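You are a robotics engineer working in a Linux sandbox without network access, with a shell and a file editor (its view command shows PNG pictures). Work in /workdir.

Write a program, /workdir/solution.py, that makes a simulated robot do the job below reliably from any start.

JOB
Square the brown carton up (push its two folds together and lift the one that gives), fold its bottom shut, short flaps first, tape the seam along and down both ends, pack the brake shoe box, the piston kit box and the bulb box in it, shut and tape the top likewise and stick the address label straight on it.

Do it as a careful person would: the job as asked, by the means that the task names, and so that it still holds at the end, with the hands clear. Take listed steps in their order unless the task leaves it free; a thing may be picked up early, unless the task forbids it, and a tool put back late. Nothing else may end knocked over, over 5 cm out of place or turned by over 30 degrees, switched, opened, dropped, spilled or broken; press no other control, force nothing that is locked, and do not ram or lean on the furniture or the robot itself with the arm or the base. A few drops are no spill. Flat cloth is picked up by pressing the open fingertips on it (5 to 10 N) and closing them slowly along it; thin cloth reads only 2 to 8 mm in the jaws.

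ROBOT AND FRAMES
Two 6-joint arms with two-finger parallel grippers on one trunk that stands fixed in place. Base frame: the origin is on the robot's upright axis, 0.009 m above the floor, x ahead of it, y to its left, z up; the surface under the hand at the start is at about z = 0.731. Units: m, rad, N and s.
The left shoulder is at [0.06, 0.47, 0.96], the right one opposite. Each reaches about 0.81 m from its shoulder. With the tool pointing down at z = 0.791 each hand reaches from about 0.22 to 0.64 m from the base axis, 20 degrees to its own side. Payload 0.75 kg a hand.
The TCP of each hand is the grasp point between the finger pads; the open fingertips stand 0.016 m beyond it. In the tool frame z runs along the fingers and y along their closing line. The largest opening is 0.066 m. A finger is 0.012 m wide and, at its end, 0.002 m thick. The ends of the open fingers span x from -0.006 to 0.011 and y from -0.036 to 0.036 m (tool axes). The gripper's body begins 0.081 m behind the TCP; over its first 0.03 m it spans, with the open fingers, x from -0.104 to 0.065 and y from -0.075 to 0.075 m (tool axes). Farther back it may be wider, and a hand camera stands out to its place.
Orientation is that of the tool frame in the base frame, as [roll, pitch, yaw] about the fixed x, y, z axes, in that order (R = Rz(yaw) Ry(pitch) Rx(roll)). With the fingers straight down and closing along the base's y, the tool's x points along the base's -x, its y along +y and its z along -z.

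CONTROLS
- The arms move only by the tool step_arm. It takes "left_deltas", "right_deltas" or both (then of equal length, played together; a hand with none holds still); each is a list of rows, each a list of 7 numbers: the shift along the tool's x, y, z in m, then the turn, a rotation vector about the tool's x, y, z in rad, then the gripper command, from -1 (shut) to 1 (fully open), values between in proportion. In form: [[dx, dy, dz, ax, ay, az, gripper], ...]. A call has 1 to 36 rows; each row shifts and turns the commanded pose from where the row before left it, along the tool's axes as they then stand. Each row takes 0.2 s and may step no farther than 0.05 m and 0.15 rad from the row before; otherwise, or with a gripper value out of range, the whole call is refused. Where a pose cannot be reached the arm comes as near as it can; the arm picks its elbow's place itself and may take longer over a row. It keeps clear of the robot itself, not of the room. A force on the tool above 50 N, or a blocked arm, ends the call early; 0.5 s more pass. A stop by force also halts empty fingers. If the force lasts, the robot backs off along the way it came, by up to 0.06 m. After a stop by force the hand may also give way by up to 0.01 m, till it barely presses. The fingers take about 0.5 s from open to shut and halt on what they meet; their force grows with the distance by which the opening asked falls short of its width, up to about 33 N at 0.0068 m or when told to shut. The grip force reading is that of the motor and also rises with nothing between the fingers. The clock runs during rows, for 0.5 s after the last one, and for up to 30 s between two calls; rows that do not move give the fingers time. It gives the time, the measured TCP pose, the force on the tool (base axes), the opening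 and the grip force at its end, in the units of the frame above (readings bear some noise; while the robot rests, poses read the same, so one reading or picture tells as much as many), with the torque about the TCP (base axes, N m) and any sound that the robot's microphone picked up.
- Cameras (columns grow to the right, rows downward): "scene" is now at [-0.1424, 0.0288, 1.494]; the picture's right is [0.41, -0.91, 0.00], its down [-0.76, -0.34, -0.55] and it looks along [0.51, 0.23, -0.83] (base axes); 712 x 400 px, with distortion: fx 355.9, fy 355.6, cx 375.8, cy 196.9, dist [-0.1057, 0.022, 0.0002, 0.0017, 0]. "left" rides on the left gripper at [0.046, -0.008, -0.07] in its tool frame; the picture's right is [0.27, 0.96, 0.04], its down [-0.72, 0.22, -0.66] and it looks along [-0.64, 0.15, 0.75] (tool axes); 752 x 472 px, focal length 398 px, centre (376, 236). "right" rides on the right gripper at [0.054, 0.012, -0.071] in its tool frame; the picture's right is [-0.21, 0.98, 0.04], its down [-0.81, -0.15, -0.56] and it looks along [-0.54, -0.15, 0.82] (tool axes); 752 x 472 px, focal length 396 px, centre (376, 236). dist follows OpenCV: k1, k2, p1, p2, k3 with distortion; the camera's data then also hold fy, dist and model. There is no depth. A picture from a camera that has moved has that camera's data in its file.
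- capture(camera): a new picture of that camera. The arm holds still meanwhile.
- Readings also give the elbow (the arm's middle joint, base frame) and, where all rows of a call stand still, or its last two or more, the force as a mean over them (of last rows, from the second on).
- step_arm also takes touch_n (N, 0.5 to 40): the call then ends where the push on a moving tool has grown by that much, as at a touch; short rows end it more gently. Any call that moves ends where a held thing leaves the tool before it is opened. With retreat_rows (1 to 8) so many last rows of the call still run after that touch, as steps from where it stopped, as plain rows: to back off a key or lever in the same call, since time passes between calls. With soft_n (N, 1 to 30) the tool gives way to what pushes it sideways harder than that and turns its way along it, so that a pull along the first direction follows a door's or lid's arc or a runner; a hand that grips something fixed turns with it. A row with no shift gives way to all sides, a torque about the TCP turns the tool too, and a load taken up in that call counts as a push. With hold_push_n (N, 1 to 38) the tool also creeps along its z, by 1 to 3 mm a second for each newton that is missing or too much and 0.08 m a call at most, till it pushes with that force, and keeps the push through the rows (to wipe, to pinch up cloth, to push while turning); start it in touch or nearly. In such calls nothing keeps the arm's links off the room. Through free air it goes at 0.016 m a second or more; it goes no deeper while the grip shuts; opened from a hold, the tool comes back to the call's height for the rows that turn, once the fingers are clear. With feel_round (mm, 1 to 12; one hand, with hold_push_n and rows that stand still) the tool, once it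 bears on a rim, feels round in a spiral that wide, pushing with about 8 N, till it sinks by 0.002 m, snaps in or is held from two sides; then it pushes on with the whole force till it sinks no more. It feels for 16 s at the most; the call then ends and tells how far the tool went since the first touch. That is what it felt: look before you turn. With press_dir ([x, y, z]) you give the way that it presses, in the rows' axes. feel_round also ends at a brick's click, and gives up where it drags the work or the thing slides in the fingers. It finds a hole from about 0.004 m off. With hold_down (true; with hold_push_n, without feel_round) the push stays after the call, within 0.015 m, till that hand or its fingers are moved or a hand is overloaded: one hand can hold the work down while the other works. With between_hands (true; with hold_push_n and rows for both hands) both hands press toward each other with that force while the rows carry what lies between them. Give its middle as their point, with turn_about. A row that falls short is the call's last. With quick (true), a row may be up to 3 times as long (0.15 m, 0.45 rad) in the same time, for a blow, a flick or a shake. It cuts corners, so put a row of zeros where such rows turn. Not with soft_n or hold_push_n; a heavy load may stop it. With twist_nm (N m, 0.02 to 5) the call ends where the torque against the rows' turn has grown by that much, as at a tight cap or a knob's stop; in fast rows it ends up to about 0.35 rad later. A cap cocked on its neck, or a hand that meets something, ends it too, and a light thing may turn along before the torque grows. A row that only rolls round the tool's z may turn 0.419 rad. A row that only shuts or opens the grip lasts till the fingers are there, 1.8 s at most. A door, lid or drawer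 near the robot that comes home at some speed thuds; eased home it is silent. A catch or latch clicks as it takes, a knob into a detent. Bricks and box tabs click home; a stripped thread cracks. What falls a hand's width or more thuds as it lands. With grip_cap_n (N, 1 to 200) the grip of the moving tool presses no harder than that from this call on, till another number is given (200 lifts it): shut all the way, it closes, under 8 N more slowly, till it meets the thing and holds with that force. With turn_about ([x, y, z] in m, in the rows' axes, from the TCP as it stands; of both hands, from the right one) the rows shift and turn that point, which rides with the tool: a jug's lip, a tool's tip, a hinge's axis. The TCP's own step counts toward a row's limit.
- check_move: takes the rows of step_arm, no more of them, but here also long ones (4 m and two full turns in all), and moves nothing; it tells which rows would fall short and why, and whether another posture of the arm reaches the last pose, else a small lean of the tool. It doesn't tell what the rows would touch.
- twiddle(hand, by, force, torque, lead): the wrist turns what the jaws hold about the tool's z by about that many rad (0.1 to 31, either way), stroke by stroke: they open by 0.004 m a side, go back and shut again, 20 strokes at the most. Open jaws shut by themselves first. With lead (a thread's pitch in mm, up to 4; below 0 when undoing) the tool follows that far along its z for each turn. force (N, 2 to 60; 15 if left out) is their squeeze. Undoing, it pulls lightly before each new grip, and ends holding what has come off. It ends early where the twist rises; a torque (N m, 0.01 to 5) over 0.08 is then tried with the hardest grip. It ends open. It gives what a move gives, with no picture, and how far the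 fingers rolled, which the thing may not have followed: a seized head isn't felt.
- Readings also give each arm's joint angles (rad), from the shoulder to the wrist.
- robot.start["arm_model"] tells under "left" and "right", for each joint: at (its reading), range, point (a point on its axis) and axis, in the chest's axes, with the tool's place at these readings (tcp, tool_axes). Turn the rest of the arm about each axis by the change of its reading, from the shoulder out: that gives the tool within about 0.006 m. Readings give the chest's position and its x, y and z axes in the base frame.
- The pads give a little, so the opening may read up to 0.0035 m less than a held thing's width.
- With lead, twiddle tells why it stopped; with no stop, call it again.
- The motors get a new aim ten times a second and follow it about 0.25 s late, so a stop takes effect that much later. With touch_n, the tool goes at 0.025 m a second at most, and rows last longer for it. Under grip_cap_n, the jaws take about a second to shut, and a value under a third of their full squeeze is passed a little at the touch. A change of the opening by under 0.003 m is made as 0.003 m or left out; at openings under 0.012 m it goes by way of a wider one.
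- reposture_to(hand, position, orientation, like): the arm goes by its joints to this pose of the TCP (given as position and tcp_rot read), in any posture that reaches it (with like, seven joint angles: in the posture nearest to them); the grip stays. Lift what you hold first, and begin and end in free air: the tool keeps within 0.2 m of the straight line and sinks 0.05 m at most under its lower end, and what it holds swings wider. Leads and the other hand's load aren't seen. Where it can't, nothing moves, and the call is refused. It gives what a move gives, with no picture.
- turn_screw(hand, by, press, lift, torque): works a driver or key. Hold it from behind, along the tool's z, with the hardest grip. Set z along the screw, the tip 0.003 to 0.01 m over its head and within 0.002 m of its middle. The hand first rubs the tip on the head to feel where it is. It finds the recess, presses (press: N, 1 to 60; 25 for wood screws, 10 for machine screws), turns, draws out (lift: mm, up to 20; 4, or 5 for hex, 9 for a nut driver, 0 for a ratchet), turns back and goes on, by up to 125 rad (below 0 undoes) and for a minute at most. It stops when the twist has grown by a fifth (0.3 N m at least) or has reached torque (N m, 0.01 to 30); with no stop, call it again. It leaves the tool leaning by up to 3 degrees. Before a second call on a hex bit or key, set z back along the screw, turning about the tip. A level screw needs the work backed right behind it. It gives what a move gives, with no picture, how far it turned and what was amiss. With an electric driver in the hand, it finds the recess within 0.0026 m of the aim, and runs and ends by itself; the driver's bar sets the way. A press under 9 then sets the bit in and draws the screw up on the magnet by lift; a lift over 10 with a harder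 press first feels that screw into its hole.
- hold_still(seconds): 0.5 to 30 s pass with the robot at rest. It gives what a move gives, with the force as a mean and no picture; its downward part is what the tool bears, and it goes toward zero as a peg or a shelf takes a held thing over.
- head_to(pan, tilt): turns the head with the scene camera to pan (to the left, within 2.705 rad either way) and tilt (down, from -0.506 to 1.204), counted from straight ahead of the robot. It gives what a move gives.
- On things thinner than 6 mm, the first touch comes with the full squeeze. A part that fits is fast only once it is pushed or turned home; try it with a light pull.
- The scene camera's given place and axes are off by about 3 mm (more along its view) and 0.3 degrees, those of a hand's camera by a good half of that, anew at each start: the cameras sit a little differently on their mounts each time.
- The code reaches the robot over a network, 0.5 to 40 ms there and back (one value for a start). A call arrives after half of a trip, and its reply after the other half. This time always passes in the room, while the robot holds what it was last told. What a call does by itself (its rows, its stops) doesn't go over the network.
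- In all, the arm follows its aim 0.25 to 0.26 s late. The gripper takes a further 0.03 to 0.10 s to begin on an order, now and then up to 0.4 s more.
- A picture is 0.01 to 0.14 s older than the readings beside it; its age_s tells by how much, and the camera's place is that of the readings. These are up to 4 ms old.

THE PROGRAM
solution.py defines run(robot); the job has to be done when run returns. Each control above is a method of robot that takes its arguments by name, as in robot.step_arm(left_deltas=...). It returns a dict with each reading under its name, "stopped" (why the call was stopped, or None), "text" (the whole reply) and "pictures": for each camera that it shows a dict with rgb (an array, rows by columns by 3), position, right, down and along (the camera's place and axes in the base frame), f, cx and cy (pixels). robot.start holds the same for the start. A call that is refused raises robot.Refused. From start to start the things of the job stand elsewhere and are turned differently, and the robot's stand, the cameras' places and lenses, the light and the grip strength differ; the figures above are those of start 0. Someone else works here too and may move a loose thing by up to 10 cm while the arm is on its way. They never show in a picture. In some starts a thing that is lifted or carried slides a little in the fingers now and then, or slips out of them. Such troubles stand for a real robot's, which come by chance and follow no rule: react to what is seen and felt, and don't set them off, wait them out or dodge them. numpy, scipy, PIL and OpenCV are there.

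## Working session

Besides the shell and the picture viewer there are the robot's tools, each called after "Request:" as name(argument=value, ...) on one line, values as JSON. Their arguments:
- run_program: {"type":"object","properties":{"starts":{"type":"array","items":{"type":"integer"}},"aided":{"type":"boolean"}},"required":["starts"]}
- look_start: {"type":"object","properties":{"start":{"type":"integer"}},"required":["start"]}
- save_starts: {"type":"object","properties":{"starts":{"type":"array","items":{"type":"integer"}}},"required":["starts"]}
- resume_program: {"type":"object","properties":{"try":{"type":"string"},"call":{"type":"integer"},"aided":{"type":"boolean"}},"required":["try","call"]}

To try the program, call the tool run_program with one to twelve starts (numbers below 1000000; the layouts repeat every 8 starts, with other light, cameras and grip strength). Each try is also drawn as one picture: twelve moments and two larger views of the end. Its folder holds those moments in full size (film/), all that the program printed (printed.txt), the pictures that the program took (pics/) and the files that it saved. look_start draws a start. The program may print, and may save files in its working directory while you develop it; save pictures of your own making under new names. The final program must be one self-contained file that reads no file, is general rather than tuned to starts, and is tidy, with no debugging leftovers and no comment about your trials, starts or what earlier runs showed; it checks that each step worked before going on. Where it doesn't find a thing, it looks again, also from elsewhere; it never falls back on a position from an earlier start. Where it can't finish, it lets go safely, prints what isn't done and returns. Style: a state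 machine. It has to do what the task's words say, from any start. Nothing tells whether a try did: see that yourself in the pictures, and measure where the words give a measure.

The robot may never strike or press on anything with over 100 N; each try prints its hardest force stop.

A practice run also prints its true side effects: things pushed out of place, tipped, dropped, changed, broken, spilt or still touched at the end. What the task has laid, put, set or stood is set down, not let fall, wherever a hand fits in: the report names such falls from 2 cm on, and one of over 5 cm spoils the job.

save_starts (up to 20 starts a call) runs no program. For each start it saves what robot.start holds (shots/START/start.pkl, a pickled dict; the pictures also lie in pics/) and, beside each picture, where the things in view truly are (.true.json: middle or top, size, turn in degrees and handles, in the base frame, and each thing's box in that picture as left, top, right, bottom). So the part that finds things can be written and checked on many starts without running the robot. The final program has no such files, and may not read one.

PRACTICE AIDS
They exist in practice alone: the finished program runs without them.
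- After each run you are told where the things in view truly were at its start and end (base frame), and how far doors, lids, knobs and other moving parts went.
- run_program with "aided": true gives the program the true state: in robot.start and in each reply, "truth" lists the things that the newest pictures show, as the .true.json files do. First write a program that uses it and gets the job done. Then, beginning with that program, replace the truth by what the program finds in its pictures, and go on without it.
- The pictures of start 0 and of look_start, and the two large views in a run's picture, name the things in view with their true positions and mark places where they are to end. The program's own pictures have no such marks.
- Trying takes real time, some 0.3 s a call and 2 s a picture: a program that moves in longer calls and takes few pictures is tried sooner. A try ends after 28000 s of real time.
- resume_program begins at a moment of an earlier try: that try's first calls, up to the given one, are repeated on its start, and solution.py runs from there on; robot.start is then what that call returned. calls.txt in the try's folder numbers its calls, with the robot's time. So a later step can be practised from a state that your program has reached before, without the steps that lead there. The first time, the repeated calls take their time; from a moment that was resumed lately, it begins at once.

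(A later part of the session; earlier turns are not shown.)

```bash
cd /workdir && cat p/c_eyes.py
```

```text
# ---------------------------------------------------------------- eyes

CAMERAS = ('left', 'right', 'scene')
OFFSET_SPREAD = vec(0.008, 0.007, 0.005, 0.04, 0.04, 0.04)
SEAT_SPREAD = vec(0.004, 0.004, 0.001, 0.006, 0.006, 0.001)
MOUNT_SPREAD = np.outer([0.5, 0.5, 1.3], [0.002, 0.002, 0.004, 0.004, 0.004, 0.004])


class View:
    """A picture and the place that it was taken from."""

    def __init__(self, name, picture, arms, mount_error):
        self.name, self.tints = name, {}
        self.rgb = cv2.GaussianBlur(np.asarray(picture['rgb'], np.float32), (0, 0), 0.6)
        self.lens = np.array([[picture['f'], 0, picture['cx'] - 0.5], [0, picture.get('fy', picture['f']), picture['cy'] - 0.5], [0, 0, 1]])
        self.distortion = vec(*picture.get('dist', [0] * 5))
        self.given = Pose(vec(*picture['position']), np.column_stack([picture[axis] for axis in ('right', 'down', 'along')]))
        self.reading = arms.reading(name) if name in HANDS else None
        self.place(arms, mount_error)
        self.blind = np.zeros(self.rgb.shape[:2], np.uint8)
        for hand in HANDS:
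            self.ignore(arms.solids(hand)[:2 if hand == name else None], 17 if name in HANDS else 5)

    def place(self, arms, mount_error):
        name, self.camera = self.name, self.given @ nudge(mount_error)
        if name in HANDS:
            self.camera = arms.seat[name] @ forward(name, self.reading + arms.offset[name]) @ forward(name, self.reading).inverse() @ self.camera

    def project(self, points):
        x, y, z = ((points - self.camera.p) @ self.camera.R).T
        x, y = x / np.maximum(z, 0.002), y / np.maximum(z, 0.002)
        k1, k2, p1, p2, k3 = self.distortion
        r = np.minimum(x * x + y * y, 2.0)
        gain = 1 + r * (k1 + r * (k2 + r * k3)) + 2 * (p1 * y + p2 * x)
        return np.stack([x * gain + p2 * r, y * gain + p1 * r], -1) * self.lens.diagonal()[:2] + self.lens[:2, 2]

    def on_level(self, pixel, z):
        flat = cv2.undistortPoints(vec(*pixel).reshape(1, 1, 2), self.lens, self.distortion).ravel()
        ray = self.camera.R @ vec(*flat, 1)
        return self.camera.p + ray * (z - self.camera.p[2]) / ray[2]

    def cover(self, solids):
        mask = np.zeros_like(self.blind)
        for corners in solids:
            if np.max((corners - self.camera.p) @ self.camera.R[:, 2]) > 0:
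                cv2.fillConvexPoly(mask, cv2.convexHull(np.int32(self.project(corners).clip(-2e4, 2e4).round())), 1)
        return mask

    def ignore(self, solids, margin=5):
        self.blind |= cv2.dilate(self.cover(solids), np.ones((margin, margin)))

    def tint(self, thing):
        """How much of a thing's colour each pixel has, measured against the light around it, with its print filled in."""
        if thing.name not in self.tints:
            tint = np.float32(self.rgb @ thing.colour) / (cv2.blur(self.rgb.sum(2), (thing.surround, thing.surround)) + 30)
            span = 1 + 2 * int(thing.print_size * self.lens[0, 0] / norm(thing.p - self.camera.p) / 2)
            self.tints[thing.name] = cv2.morphologyEx(tint, cv2.MORPH_CLOSE, cv2.getStructuringElement(cv2.MORPH_ELLIPSE, (span, span)))
        return self.tints[thing.name]

    def outline(self, solids):
        """Spots on the solids' outline, as weights of their corners, with the outward normals in the picture."""
        corners = np.vstack(solids)
        weights, normals, hulls = [np.zeros((0, len(corners)))], [np.zeros((0, 2))], []
        for own in np.split(np.eye(len(corners)), np.cumsum([len(part) for part in solids])[:-1]):
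            if np.min((own @ corners - self.camera.p) @ self.camera.R[:, 2]) < 0.01:
                continue
            own = own[cv2.convexHull(np.float32(self.project(own @ corners)), returnPoints=False).ravel()]
            pixels, sides = self.project(own @ corners), []
            for a, b, start, step in zip(own, np.roll(own, -1, 0), pixels, np.roll(pixels, -1, 0) - pixels):
                normal, count = vec(step[1], -step[0]) / (norm(step) + 1e-9), min(30, round(norm(step) / 3))
                sides.append([*normal, normal @ start])
                weights.append(a + np.outer(np.arange(0.5, count) / max(count, 1), b - a))
                normals.append(np.tile(normal, (count, 1)))
            hulls.append(np.array(sides))
        weights, normals = np.vstack(weights), np.vstack(normals)
        pixels = self.project(weights @ corners)
        free = sample(self.blind, pixels, order=0, cval=1) == 0
        for sides in hulls:
            for out in (0.4, 2.5):
                free &= np.max((pixels + normals * out) @ sides[:, :2].T - sides[:, 2], axis=1) > 0
        return weights[free], normals[free]

    def edges(self, thing, reach):
        """Pairs spots on a thing's outline with the pixels within reach at which its colour ends."""
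        solids = thing.solids()
        weights, normals = self.outline(solids)
        pixels, steps = self.project(weights @ np.vstack(solids)), np.arange(-reach - 3, reach + 3.1, 0.5)
        lines = pixels[:, None] + normals[:, None] * steps[:, None]
        drop = -gaussian_filter1d(sample(self.tint(thing), lines, order=1, mode='nearest'), 2, order=1, mode='nearest')
        hidden = maximum_filter1d(sample(self.blind, lines, order=0, cval=1), 9) > 0
        peak = (drop >= maximum_filter1d(drop, 3)) & (drop > 0.005) & ~hidden & (np.abs(steps) <= reach)
        merit = peak * (np.minimum(drop, 0.016) + 0.2 * drop) * (1 - 0.4 * (steps / reach) ** 2)
        rows = np.flatnonzero(peak.any(1))
        best = merit[rows].argmax(1)
        before, top, after = (drop[rows, best + i] for i in (-1, 0, 1))
        out = steps[best] + 0.25 * (before - after) / (before - 2 * top + after - 1e-9)
        return Edges(self, weights[rows], normals[rows], pixels[rows] + normals[rows] * out[:, None], len(pixels))


@dataclass
class Edges:
    view: View
    weights: np.ndarray
    normals: np.ndarray
    pixels: np.ndarray
    sought: int

    def misfit(self, corners):
        return np.sum((self.view.project(self.weights @ corners) - self.pixels) * self.normals, axis=1)


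def sample(image, pixels, **options):
    return map_coordinates(image, [pixels[..., 1], pixels[..., 0]], **options)


def solve(misfit, x, scale):
    """Figures of unit spread that leave the least misfit, where strays well beyond scale count for little."""
    start = misfit(x)
    slope = np.column_stack([misfit(x + step) - start for step in np.eye(len(x)) * 1e-3]) * 1e3
    step = np.zeros(len(x))
    for _ in range(12):
        weighted = slope.T / (scale ** 2 + (start + slope @ step) ** 2)
        step = -np.linalg.solve(weighted @ slope + np.eye(len(x)), weighted @ start + x)
    return x + step


def search(view, thing, turns_deg, radius):
    """The thing moved to where, within a radius, its shape stands out best in its colour."""
    seen = np.float32(1 - view.blind)
    tint = np.clip(view.tint(thing), 0, 0.16) * seen
    zone = cv2.erode(view.cover([solid(Pose(thing.p, np.eye(3)), 0, (2 * radius, 2 * radius, 0), DRUM)]), None)
    best, found = -np.inf, thing
    for angle in rad(turns_deg):
        turned = thing.varied(vec(0, 0, 0, angle))
        inside = view.cover(turned.solids())
        whole = cv2.dilate(inside, np.ones((11, 11)))
        x, y, width, height = cv2.boundingRect(whole)
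        if not width:
            continue
        means = []
        for part, unseen in ((inside, 0), (whole - inside, 0.08)):
            kernel = np.float32(part[y:y + height, x:x + width]) / part.sum()
            total, share = (cv2.filter2D(image, -1, kernel, borderType=cv2.BORDER_CONSTANT) for image in (tint, seen))
            means.append((total + unseen * 0.2 * (1 - share)) / (0.2 + 0.8 * share))
        contrast = np.where(zone, means[0] - means[1], -np.inf)
        row, column = np.unravel_index(contrast.argmax(), contrast.shape)
        if contrast[row, column] > best:
            shift = vec(column - x - width // 2, row - y - height // 2)
            best, found = contrast[row, column], replace(turned, p=view.on_level(view.project(thing.p) + shift, thing.p[2]))
    return found


def refine(view, thing, *more_views):
    """Fits a thing's outline to pictures, and gives the share of the outline that is found there."""
    if isinstance(thing, Box):
        return match(view, thing)
    basis = np.diag(thing.spread)[np.nonzero(thing.spread)]
    x = np.zeros(len(basis))

    def misfit(values):
        corners = np.vstack(thing.varied(values @ basis).solids())
        return np.concatenate([edges.misfit(corners) for edges in found])

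    for close, distant in ((20, 8), (14, 6), (8, 4), (4, 2.5), (2.5, 2.5)):
        found = [each.edges(thing.varied(x @ basis), close if each.name in HANDS else distant) for each in (view, *more_views)]
        x = solve(misfit, x, (close if view.name in HANDS else distant) / 4)
    return thing.varied(x @ basis), np.sum(np.abs(misfit(x)) < 1.25) / max(20, sum(edges.sought for edges in found))


def match(view, box):
    """Fits a box's print to a picture, either way round, and gives how well the two agree."""
    stride = 3 if view.name in HANDS else 1
    window = view.cover([solid(box, Z * 0.02, box.size + (0.06, 0.06, 0))]) > view.blind
    pixels = np.argwhere(window[::stride, ::stride])[:, ::-1] * stride
    if len(pixels) < 200:
        return box, 0.0
    tint = sample(cv2.blur(view.tint(box), (stride, stride)), pixels, order=0)
    tint = np.maximum(tint, np.median(tint))

    def placed(values):
        return replace(box, shape=1.0).varied(np.insert(values, 2, 0) * box.spread)

    def unlikeness(values):
        picture = np.zeros(len(pixels))
        for shade, corners in placed(values).patches(view.camera.p):
            sides = ConvexHull(view.project(corners), qhull_options='QJ').equations
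            picture += shade * np.clip(0.5 - np.max(sides[:, :2] @ pixels.T + sides[:, 2:], axis=0) / (2 + stride), 0, 1)
        picture -= picture.mean()
        return 0.001 * values[3] ** 2 - picture @ tint / (norm(picture) * norm(tint - tint.mean()) + 1e-9)

    starts = [vec(0, 0, angle / box.spread[3], 0) + np.eye(5, 4) - 0.2 for angle in (0, np.pi)]
    best = min((minimize(unlikeness, start[0], method='Nelder-Mead', options={'initial_simplex': start, 'xatol': 0.02}) for start in starts), key=lambda fit: fit.fun)
    return placed(best.x), -best.fun


def locate(view, thing):
    """Seeks a thing on the part of the table around the place where it is thought to be."""
    thing = search(view, thing, range(-thing.turn_deg, thing.turn_deg + 1, 15), 0.29)
    return refine(view, search(view, thing, range(-9, 10, 3), 0.04))


def table_edge(view, middle):
    """A frame on the table's front edge with x inward: the line across which the top's colour ends."""
    def colours(points):
        pixels = view.project(points.reshape(-1, 3))
        return np.stack([sample(plane, pixels, order=1) for plane in view.rgb.transpose(2, 0, 1)], -1), sample(view.blind, pixels, order=0) == 0

    rgb, seen = colours(middle + np.mgrid[-0.05:0.1:0.01, -0.35:0.35:0.01, 0:1].T)
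    top = np.median(rgb[seen], axis=0)
    strip = np.mgrid[-0.0225:0.025:0.005, -0.35:0.3:0.02, 0:1].T.reshape(-1, 3)

    def contrast(frame):
        rgb, seen = colours(solid(frame, 0, 1, strip))
        return np.sum(np.sign(strip[:, 0]) * seen * (np.exp(-(norm(rgb / top - 1, axis=1) / 0.4) ** 2) - 0.5))
    return max((Pose(middle - X * away, turn(Z, angle)) for away in np.arange(0.06, 0.24, 0.005) for angle in rad(range(-30, 31, 2))), key=contrast)


def tape_runs(view, start, end, across):
    """Whether a line is taped all along: the tape is much less blue than the card beside it."""
    points = np.linspace(start, end, 2 + int(norm(end - start) / 0.006))[:, None] + np.linspace(-0.05, 0.05, 21)[:, None] * across
    pixels = view.project(points.reshape(-1, 3))
    red, blue = (sample(view.rgb[..., plane], pixels, order=1).reshape(-1, 21) for plane in (0, 2))
    paleness = blue / (red + 1)
    share = np.median(paleness[:, 8:13], axis=1) / np.median(paleness[:, np.r_[:3, -3:0]])
    log('  tape', I_(share * 100))  #D
    return np.all(share < 0.85)


class Eyes:
    def __init__(self, robot, arms):
        self.robot, self.arms = robot, arms
        self.mount_error = {camera: np.zeros(6) for camera in CAMERAS}

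    def view(self, camera='scene'):
        self.arms.reply = {**self.arms.reply, **self.robot.capture(camera=camera)}
        return View(camera, self.arms.reply['pictures'][camera], self.arms, self.mount_error[camera])

    def face(self, point=None, attempt=0):
        """Turns the head to a point, or straight ahead."""
        self.arms.reply = self.robot.head_to(pan=0.0 if point is None else float(heading(point)), tilt=(0.95, 0.85, 1.05)[attempt % 3])

    def find_carton(self, view):
        carton = Carton(vec(0.42, -0.08, 0.745), np.column_stack([-Y, Z, -X]), rad([2, 0, 0, 0, 0, 0]))
        found, share = locate(view, carton)
        return found.varied(vec(0, 0, 0, 0, *carton.shape - found.shape))

    def follow(self, *guesses, camera='scene', masks=()):
        """The guess that fits best, as it stands now; what is not where it was is sought, also with the head turned."""
        thing = guesses[0]
        for attempt in range(3 if camera == 'scene' else 1):
            if attempt:
                self.face(thing.p, attempt)
            view = self.view(camera)
            view.ignore(masks, 3)
            fits = [(*refine(view, guess), guess) for guess in guesses]
            if max(fit[1] for fit in fits) < 0.85:
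                fits += [(*locate(view, guess), guess) for guess in guesses]
            found, share, _ = max(fits, key=lambda fit: fit[1] - 2 * min(0.06, norm(fit[0].p - fit[2].p)) * (len(guesses) > 1))
            seen(thing, found, share)  #D
            if attempt:
                self.face()
            if share > thing.likeness:
                return found
        raise Trouble(f'the {thing.name} is not to be seen as it should stand')

    def confirm(self, thing, camera='scene', within=0.01):
        """Makes sure, just before a touch, that nobody has moved the thing, and gives it as seen now."""
        found, share = refine(self.view(camera), thing)
        seen(thing, found, share, 'confirm')  #D
        require(share > 0.8 * thing.likeness and norm(found.p - thing.p) < within, f'the {thing.name} has moved')
        return found

    def find_rest(self, carton):
        """The table's front edge, the gun, the label and the boxes; each is masked once it is found."""
        middle, masks, things = vec(*carton.p[:2], carton.wall(NEAR).p[2] - CARD / 2), carton.solids(), []
        for guess in (Gun(middle + vec(0.03, -0.35, GUN_THICKNESS / 2), np.eye(3)),
                      *[Box(middle + vec(0.05, 0.3, 0), np.eye(3), 1.0, name) for name in BOXES],
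                      Label(middle + vec(0.2, 0.33, FEEDER_HEIGHT), np.eye(3))):
            things.append(self.follow(guess, masks=masks))
            masks += things[-1].blocks()
        view = self.view()
        view.ignore([*masks, DECK + Z * 0.05])
        return table_edge(view, middle), things[0], things[-1], things[1:-1]

    def calibrate(self, views, carton):
        """Finds the errors of the arms and cameras and the flat carton's place that explain all the views."""
        arms, found = self.arms, []
        asked = {hand: arms.aim[hand] - arms.offset[hand] for hand in HANDS}
        spread = np.r_[OFFSET_SPREAD, OFFSET_SPREAD, SEAT_SPREAD, SEAT_SPREAD, MOUNT_SPREAD.ravel(), 0.02, 0.02, 0.015, 0.05]

        def assume(values):
            errors = (values * spread)[:-4].reshape(-1, 6)
            arms.offset, self.mount_error = dict(zip(HANDS, errors)), dict(zip(CAMERAS, errors[4:]))
            arms.seat = {hand: nudge(error, SHOULDER[hand]) for hand, error in zip(HANDS, errors[2:])}
            for view in views:
                view.place(arms, self.mount_error[view.name])
            return carton.varied((values * spread)[-4:])

        def misfits(values):
            corners = np.vstack(assume(values).solids())
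            return [edges.misfit(corners) for edges in found]

        x = np.zeros(len(spread))
        for reach in (50, 30, 16, 8, 4, 2):
            moved = assume(x)
            found = [view.edges(moved, reach if view.name in HANDS else min(reach, 8)) for view in views]
            x = solve(lambda values: np.concatenate(misfits(values)), x, reach / 3)
        shares = [np.sum(np.abs(misfit) < 1.5) / max(20, edges.sought) for misfit, edges in zip(misfits(x), found)]
        arms.aim = {hand: asked[hand] + arms.offset[hand] for hand in HANDS}
        return assume(x), shares
```

```bash
cd /workdir && awk '/def fold_far/,/def take_gun/' old/p100/d_job.py | tail -n +16; echo ------; awk '/def fold_near/,/def take_gun/' old/p093/d_job.py
```

```text
        require(0.002 < arms.jaws('left', 0, 15) < 0.007, 'the jaws have missed the far flap')
        if start < 25:
            arms.line(0.005, right=hold(0))
        note('held')  #D
        roll(start, 44)
        note('44')  #D
        arms.line(0.01, right=hold(0.14))
        roll(44, 76)
        arms.swing(right=PARK['right'])
        self.carton = carton.folded(carton.flap_deg(NEAR), 88, 70, 88)
        return 'fold_near'

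    def fold_near(self):
        arms, carton = self.arms, self.look()
        start = carton.flap_deg(NEAR)

        def push(angle_deg, force, off=0.0):
            flap, R = carton.flap(NEAR, rad(angle_deg)), axes(dipped(carton.R[:, 1], 45 + angle_deg / 7), -carton.R[:, 0])
            along, lever = mix((-0.058, 0.063), (-0.008, 0.047), np.interp(angle_deg, [50, 90], [0, 1]))
            return arms.pressing('right', fingertips(flap.at(along, -CARD / 2 - off, lever), R, 0), flap.R[:, 1] * force)

        arms.swing(right=[push(start, 0, 0.05).moved(Z * 0.06), push(90, 0)])
        arms.line(right=push(start, 0, 0.012))
        arms.line(0.005, right=push(start, 3))
        arms.sweep(lambda s: {'right': push(start + (90 - start) * s, 4)}, 18)
        arms.line(0.004, right=push(90, 9))
        note('near', 'scene', round(1000 * (arms.pose('right').p[2] - push(90, 0).p[2])))  #D
        require(abs(arms.pose('right').p[2] - push(90, 0).p[2]) < 0.009, 'the near flap has not come down on the short ones')
        if arms.gap['left'] == 0:
            held, crease = arms.goal('left'), carton.flap(FAR, 0).p
            arms.sweep(lambda s: {'left': nudge(vec(0, 0, 0, *carton.R[:, 0] * rad(-38 * s)), crease) @ held}, 10)
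            arms.jaws('left', 0.03)
            arms.line(left=arms.goal('left').back(0.07))
            arms.line(left=arms.goal('left').moved(Z * 0.06))
        self.carton, self.far_creased = carton.folded(90, 90, 35, 90), True
        return 'hold_flaps'

    def hold_flaps(self):
        """The left hand presses the far flap down again and spreads its fingers over the seam, which frees the right."""
        arms, carton = self.arms, self.look()
        u, start = carton.R[:, 0], carton.flap_deg(FAR)

        def push(angle_deg, force, off=0.0, gap=0.0, lean_deg=12):
            flap, R = carton.flap(FAR, rad(angle_deg)), turn(u, rad(-lean_deg)) @ axes(dipped(u, 62), -Z)
            pose = fingertips(flap.at(0.05, -CARD / 2 - off, 0.047), R, gap, x=0.009, y=gap / 2 + 0.001)
            return arms.pressing('left', pose, flap.R[:, 1] * force)

        arms.swing(left=push(start, 0, 0.012).back(0.08))
        arms.line(left=push(start, 0, 0.012))
        arms.line(0.005, push(start, 1))
        arms.sweep(lambda s: {'left': push(start + (90 - start) * s, 1 + 4 * s)}, 11)
        note('pinned')  #D
        arms.sweep(lambda s: {'left': push(90, 5, 0, 0.052 * s)}, 8)
        note('open')  #D
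        arms.line(0.004, push(90, 14, 0, 0.052, 0))
        note('pressed', 'scene', round(1000 * (arms.pose('left').p[2] - push(90, 0, 0, 0.052, 0).p[2])))  #D
        require(abs(arms.pose('left').p[2] - push(90, 0, 0, 0.052, 0).p[2]) < 0.009, 'the long flaps are not held shut')
        arms.line(0.01, right=arms.pose('right').back(0.05).moved(u * 0.02))
        arms.swing(right=arms.aim['right'] - vec(0.6, 0.1, 0, 0, 0, 0))
        arms.swing(right=PARK['right'])
        self.carton = carton.folded(90, 90, 90, 90)
        return 'take_gun'

    def take_gun(self):
------
    def fold_near(self):
        arms, carton = self.arms, self.look()
        start = carton.flap_deg(NEAR)

        def push(angle_deg, force, off=0.0):
            flap, R = carton.flap(NEAR, rad(angle_deg)), axes(dipped(carton.R[:, 1], 45 + angle_deg / 7), -carton.R[:, 0])
            along, lever = mix((-0.058, 0.063), (-0.008, 0.047), np.interp(angle_deg, [50, 90], [0, 1]))
            return arms.pressing('right', fingertips(flap.at(along, -CARD / 2 - off, lever), R, 0), flap.R[:, 1] * force)

        arms.swing(right=[push(start, 0, 0.05).moved(Z * 0.06), push(90, 0)])
        arms.line(right=push(start, 0, 0.012))
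        arms.line(0.005, right=push(start, 3))
        arms.sweep(lambda s: {'right': push(start + (90 - start) * s, 4)}, 18)
        arms.line(0.004, right=push(90, 9))
        note('near', 'scene', round(1000 * (arms.pose('right').p[2] - push(90, 0).p[2])))  #D
        require(abs(arms.pose('right').p[2] - push(90, 0).p[2]) < 0.009, 'the near flap has not come down on the short ones')
        if arms.gap['left'] == 0:
            held, crease = arms.goal('left'), carton.flap(FAR, 0).p
            arms.sweep(lambda s: {'left': nudge(vec(0, 0, 0, *carton.R[:, 0] * rad(-38 * s)), crease) @ held}, 10)
            arms.jaws('left', 0.03)
            arms.line(left=arms.goal('left').back(0.07))
            arms.line(left=arms.goal('left').moved(Z * 0.06))
        self.carton, self.far_creased = carton.folded(90, 90, 35, 90), True
        return 'hold_flaps'

    def hold_flaps(self):
        """The left hand presses the far flap down again and spreads its fingers over the seam, which frees the right."""
        arms, carton = self.arms, self.look()
        u, start = carton.R[:, 0], carton.flap_deg(FAR)

        def push(angle_deg, force, off=0.0, gap=0.0, lean_deg=12):
            flap, R = carton.flap(FAR, rad(angle_deg)), turn(u, rad(-lean_deg)) @ axes(dipped(u, 62), -Z)
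            pose = fingertips(flap.at(0.05, -CARD / 2 - off, 0.047), R, gap, x=0.009, y=gap / 2 + 0.001)
            return arms.pressing('left', pose, flap.R[:, 1] * force)

        arms.swing(left=push(start, 0, 0.012).back(0.08))
        arms.line(left=push(start, 0, 0.012))
        arms.line(0.005, push(start, 1))
        arms.sweep(lambda s: {'left': push(start + (90 - start) * s, 1 + 4 * s)}, 11)
        note('pinned')  #D
        arms.sweep(lambda s: {'left': push(90, 5, 0, 0.052 * s)}, 8)
        note('open')  #D
        arms.line(0.004, push(90, 14, 0, 0.052, 0))
        note('pressed', 'scene', round(1000 * (arms.pose('left').p[2] - push(90, 0, 0, 0.052, 0).p[2])))  #D
        require(abs(arms.pose('left').p[2] - push(90, 0, 0, 0.052, 0).p[2]) < 0.009, 'the long flaps are not held shut')
        arms.line(0.01, right=arms.pose('right').back(0.05).moved(u * 0.02))
        arms.swing(right=arms.aim['right'] - vec(0.6, 0.1, 0, 0, 0, 0))
        arms.swing(right=PARK['right'])
        self.carton = carton.folded(90, 90, 90, 90)
        return 'take_gun'

    def take_gun(self):
```

```bash
cd /workdir && ls runs | tail -30; cat LG; for s in 20 23 24 25; do echo "#### 101 $s"; ./LG 101_start$s 5 10 190; done
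```

```text
090_start20
090_start21
090_start22
090_start23
091_start20
092_start20
093_start20
093_start21
093_start23
093_start24
093_start25
093_start26
094_start23
095_start23
096_start23
097_start23
098_start23
099_start20
099_start23
099_start24
099_start25
099_start26
100_start20
100_start23
100_start24
100_start25
101_start20
101_start23
101_start24
101_start25
#!/bin/bash
# LG run from_idx to_idx [width]: log between save indices
awk -v a=$2 -v b=$3 '/^== /{i=$2} i>=a&&i<=b' runs/$1/log.txt | sed -E 's/ F\([^)]*\)//g; s/ ?add\([^)]*\)[^ ]*//; s/ [lr]\(3(2[89]|3[012]),-?3(4[89]|5[012]),11[12].\) lag\([^)]*\) w[0-9]+//g; s/ call [0-9]+ t=[0-9]+//' | cut -c1-${4:-220}
#### 101 20
== 5 fold_short
  [41] look carto(388,-94,872,-66) by(1,0,0) 89,-1,2,2,-1,1 0.88 | sq90
  [42] look carto(388,-94,872,-66) by(0,0,0) 89,-1,1,2,-7,1 0.87 l(335,12,1051) lag(0,0,-1) w0 r(426,-203,1049) lag(3,-1,1) w0 | sq90 confirm
  [43] 30 l(351,-24,993) lag(-1,-1,-6) w0 r(413,-168,995) lag(-1,0,-7) w0 | sq89 bl29 br28
  [44] 65 l(369,-55,963) lag(-1,0,-7) w0 r(403,-132,963) lag(0,-3,-6) w0 | sq89 bl63 br64
  [45] 100 l(373,-64,917) lag(0,1,-6) w0 r(402,-122,918) lag(0,-4,-6) w0 | sq88 bl99 br100
  [46] 130 l(368,-53,879) lag(0,2,-5) w0 r(406,-133,881) lag(1,-6,-6) w0 | sq88 bl128 br129
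  [47] 60 l(365,-54,976) lag(0,0,3) w0 r(402,-136,976) lag(1,-1,2) w0 | sq88 bl67 br67
  [48] look carto(387,-92,872,-66) by(-1,2,0) 87,-1,68,1,65,1 0.93 | sq88 bl67 br67
== 6 fold_far
  [49] look carto(387,-92,872,-66) by(0,0,0) 87,-2,71,1,65,1 0.92 | sq88 bl67 br67
  [50] held l(417,26,980) lag(-1,2,0) w3 r(392,-68,916) lag(4,-6,-6) w66 | sq91 bl101 br93
  [51] 44 l(385,13,970) lag(-4,-1,-6) w5 | sq91 bb34 bl102 br94
  [52] 78 l(364,4,940) lag(1,1,-6) w4 r(392,-64,1048) lag(0,-1,2) w66 | sq91 bb71 bl89 br88
== 7 pin_far
  [53] look carto(392,-96,872,-62) by(6,-3,3) 90,-2,90,37,86,2 0.89 l(344,67,1048) lag(0,0,1) w30 | sq90 bb37 bl86 br85
  [54] pinned l(397,-37,941) lag(-1,6,-23) w0 | sq90 bb90 bl90 br90 tb2 -1,-1,-1
== 8 fold_near
  [55] look carto(380,-100,872,-59) by(-12,-4,4) 89,-1,91,88,90,2 0.93 | sq90 bb90 bl90 br90 tb2
  [56] near r(371,-135,939) lag(-1,-6,-12) w0 | sq88 bb90 bf90 bl90 tf6 -3,-1,1
== 9 hold_flaps
  [57] look carto(400,-93,872,-47) by(20,7,11) 88,90,90,90,90,7 0.88 | sq88 bb90 bf90 bl90 tf6
  [58] open l(379,-49,948) lag(-8,-4,-9) w52 | sq88 bb90 bf90 bl90 tf5 1,9,0
  [59] pressed l(375,-52,942) lag(-11,-1,-25) w52 | sq88 bb90 bf90 bl90 tf6 0,8,-1
== 10 take_gun
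  [60] look tape (387,-447,775,-46) by(0,0,0) 0 0.95 | sq88 bb90 bf90 bl90 br90 tb-2 tf8
  [61] look tape (386,-443,775,-46) by(-1,3,0) 0 0.78 r(342,-425,864) lag(2,-2,0) w34 | sq88 bb90 bf90 bl90 br90 tb-2 confirm
   around r(340,-422,775) lag(3,-1,0) w34 |
#### 101 23
== 5 fold_short
  [39] look carto(397,-96,858,-67) by(0,1,1) 86,0,3,3,-3,1 0.93 | sq87
  [40] look carto(398,-96,858,-67) by(0,0,0) 87,0,3,3,-7,1 0.92 l(344,10,1038) lag(1,1,-1) w0 r(436,-207,1039) lag(1,1,-2) w0 | sq87 confirm
  [41] 30 l(358,-27,983) lag(0,0,-9) w0 r(426,-171,980) lag(-4,2,-6) w0 | sq86 bl29 br27
  [42] 65 l(375,-59,952) lag(-1,1,-9) w0 r(415,-135,949) lag(0,0,-6) w0 | sq87 bl64 br64
  [43] 100 l(382,-68,907) lag(-2,2,-10) w0 r(414,-125,903) lag(1,-2,-5) w0 | sq87 bl98 br99
  [44] 130 l(375,-58,869) lag(0,4,-9) w0 r(417,-137,867) lag(2,-4,-6) w0 | sq87 bl128 br128
  [45] 60 l(375,-56,960) lag(-1,0,5) w0 r(416,-140,961) lag(0,3,4) w0 | sq87 bl67 br67
  [46] look carto(395,-92,858,-67) by(-2,4,0) 87,-2,69,0,65,2 0.96 | sq87 bl67 br67
== 6 fold_far
  [47] look carto(396,-92,858,-67) by(1,0,0) 87,-2,72,1,65,1 0.96 | sq87 bl67 br67
  [48] held l(429,26,966) lag(-1,1,1) w3 r(403,-72,901) lag(2,-2,-4) w66 | sq91 bl101 br93
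  [49] 44 l(395,13,955) lag(-4,-2,-5) w5 | sq92 bb34 bl102 br94
  [50] 78 l(375,4,926) lag(1,1,-5) w3 r(400,-66,1035) lag(1,1,2) w66 | sq92 bb74 bl89 br88
== 7 pin_far
  [51] look carto(399,-99,858,-63) by(3,-7,4) 90,-2,91,38,86,3 0.82 l(357,67,1033) lag(-2,0,2) w30 | sq91 bb39 bl87 br84
  [52] pinned l(403,-41,931) lag(0,6,-27) w0 | sq91 bb90 bl90 br90 -1,-1,2
== 8 fold_near
  [53] look carto(391,-104,858,-61) by(-8,-4,2) 90,-2,94,90,90,2 0.88 | sq91 bb90 bl90 br90
  [54] near r(383,-150,922) lag(-3,4,-9) w0 | sq87 bb90 bl90 br90 tb4 7,-4,-2
== 9 hold_flaps
  [55] look carto(438,-82,858,-38) by(47,22,23) 88,90,89,85,90,2 0.88 | sq87 bb90 bl90 br90 tb4
  [56] open l(409,-45,938) lag(-5,-1,-13) w52 | sq87 bb90 bl90 br90 1,5,3
  [57] pressed l(406,-50,932) lag(-10,2,-29) w53 | sq87 bb90 bl90 br90 2,5,3
== 10 take_gun
  [58] look tape (409,-525,761,-111) by(-3,-26,1) 0 0.93 | sq87 bb90 bl90 br90
  [59] look tape (409,-521,761,-112) by(0,3,-1) 0 0.82 r(408,-480,851) lag(1,3,0) w34 | sq87 bb90 bl90 br90 confirm
   around r(408,-476,760) lag(1,1,1) w34 |
#### 101 24
== 5 fold_short
  [40] look carto(409,-65,858,-67) by(0,-1,-1) 92,0,3,2,-2,0 0.90 | sq92
  [41] look carto(408,-65,858,-67) by(0,0,0) 92,0,3,2,-10,0 0.88 l(355,41,1036) lag(1,0,0) w0 r(449,-174,1036) lag(-1,-2,0) w0 | sq92 confirm
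  [42] 30 l(373,5,980) lag(0,1,-6) w0 r(432,-139,980) lag(-2,-1,-6) w0 | sq92 bl29 br29 tb2
  [43] 65 l(392,-27,950) lag(0,2,-7) w0 r(421,-105,948) lag(-1,-3,-5) w0 | sq92 bl64 br66 tb2
  [44] 100 l(398,-33,903) lag(0,1,-6) w0 r(420,-95,902) lag(0,-4,-4) w0 | sq92 bl99 br101 tb2
  [45] 130 l(393,-23,866) lag(-2,3,-7) w0 r(426,-106,867) lag(0,-6,-6) w0 | sq91 bl128 br129 tb2
  [46] 60 l(389,-22,961) lag(1,-1,4) w0 r(421,-108,958) lag(0,-1,7) w0 | sq91 bl67 br67
  [47] look carto(408,-62,858,-66) by(-1,3,0) 91,-1,68,2,65,1 0.94 | sq91 bl67 br67
== 6 fold_far
  [48] look carto(408,-62,858,-66) by(0,0,0) 91,-1,71,2,65,1 0.95 | sq91 bl67 br67
  [49] held l(435,62,965) lag(1,1,1) w3 r(413,-35,904) lag(3,-8,-8) w65 | sq92 bb2 bl98 br91
  [50] 44 l(403,48,953) lag(-3,-1,-3) w4 | sq92 bb37 bl100 br93 tf2
  [51] 78 l(385,39,927) lag(0,1,-7) w5 r(414,-35,1035) lag(-1,-1,1) w66 | sq92 bb71 bl89 br88 tf2
== 7 pin_far
  [52] look carto(412,-65,858,-62) by(4,-3,4) 91,-2,94,38,86,2 0.86 l(364,103,1036) lag(0,-1,-2) w30 | sq92 bb38 bl88 br83
  [53] pinned l(417,-5,929) lag(-3,6,-24) w0 | sq92 bb90 bl90 br90 tf2 0,0,1
== 8 fold_near
  [54] look carto(409,-67,858,-62) by(-3,-2,0) 91,-1,95,89,90,4 0.91 | sq92 bb90 bl90 br90 tf2
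  [55] near r(399,-104,925) lag(-1,-7,-14) w0 | sq92 bb90 bf90 bl90 tf4 -4,0,2
== 9 hold_flaps
  [56] look carto(419,-65,858,-58) by(10,3,5) 92,90,90,93,90,5 0.83 | sq92 bb90 bf90 bl90 tf4
  [57] open l(401,-14,936) lag(-6,-1,-10) w52 | sq92 bb90 bf90 bl90 tf3 0,6,1
  [58] pressed l(397,-17,929) lag(-9,2,-25) w52 | sq92 bb90 bf90 bl90 tf3 0,6,1
== 10 take_gun
  [59] look tape (406,-460,761,-69) by(6,-2,0) 0 0.93 | sq92 bb90 bf90 bl90 br90 tb-3 tf6
  [60] look tape (407,-457,761,-69) by(0,3,0) 0 0.79 r(376,-425,851) lag(-1,0,-1) w34 | sq92 bb90 bf90 bl90 br90 tb-3 tf6 confirm
   around r(375,-421,760) lag(0,-1,0) w34 |
#### 101 25
== 5 fold_short
  [43] look carto(383,-97,874,-65) by(1,-2,2) 89,3,2,3,-1,2 0.79 | sq90
  [44] look carto(383,-97,874,-65) by(0,0,0) 89,3,2,3,-1,2 0.82 l(328,8,1054) lag(0,-1,-1) w0 r(426,-205,1052) lag(0,-1,1) w0 | sq90 confirm
  [45] 30 l(343,-30,997) lag(1,1,-7) w0 r(411,-170,996) lag(-2,0,-5) w0 | sq90 bl29 br29
  [46] 65 l(363,-60,966) lag(-1,2,-7) w0 r(399,-136,963) lag(0,-2,-3) w0 | sq90 bl64 br65
  [47] 100 l(370,-68,921) lag(-1,2,-8) w0 r(398,-126,918) lag(0,-3,-3) w0 | sq89 bl98 br101
  [48] 130 l(365,-57,883) lag(-3,2,-7) w0 r(403,-136,883) lag(1,-6,-6) w0 | sq88 bl127 br130
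  [49] 60 l(360,-57,974) lag(0,0,7) w0 r(401,-139,978) lag(-1,0,3) w0 | sq88 bl66 br68
  [50] look carto(383,-95,874,-64) by(-1,2,1) 88,-2,68,2,65,2 0.86 | sq88 bl66 br68
== 6 fold_far
  [51] look carto(383,-95,874,-64) by(0,0,0) 88,-2,70,2,65,2 0.85 | sq88 bl66 br68
  [52] held l(408,25,983) lag(-1,1,-1) w3 r(389,-72,917) lag(2,-4,-4) w66 | sq91 bb2 bl101 br95
  [53] 44 l(376,10,973) lag(-3,0,-6) w4 | sq91 bb37 bl102 br97 tf2
  [54] 78 l(358,2,942) lag(0,1,-6) w3 r(390,-68,1052) lag(-3,0,1) w66 | sq91 bb73 bl89 br88
== 7 pin_far
  [55] look carto(387,-99,874,-61) by(5,-4,4) 90,-1,89,39,86,3 0.75 l(333,63,1049) lag(1,0,2) w30 r(334,-349,1120) lag(-4,-1,0) w66 | sq90 bb39 bl86 br85
  [56] pinned l(394,-37,944) lag(-4,3,-24) w0 | sq90 bb39 bl86 br86 tb-2 tf2 -2,4,-1
== 8 fold_near
  [57] look carto(350,-124,874,-53) by(-37,-25,7) 90,1,91,88,82,4 0.79 | sq90 bb39 bl86 br86 tb-2 tf2
  [58] near r(350,-168,941) lag(-6,1,-10) w0 | sq92 bb88 bl90 tb8 5,-1,1
== 9 hold_flaps
  [59] look carto(381,-115,874,-108) by(31,9,-55) 89,90,90,90,90,3 0.23 | sq92 bb88 bl90 tb8
  [60] look carto(370,-117,874,-109) by(20,7,-56) 86,90,90,90,90,4 0.26 | sq92 bb88 bl90 tb8
  [61] look carto(370,-118,874,-112) by(20,6,-59) 89,90,90,90,90,4 0.30 | sq92 bb89 bl90 tb8
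  [62] TROUBLE the carton is not to be seen as it should stand | sq92 bb89 bl90 tb8
== 10 recover
```

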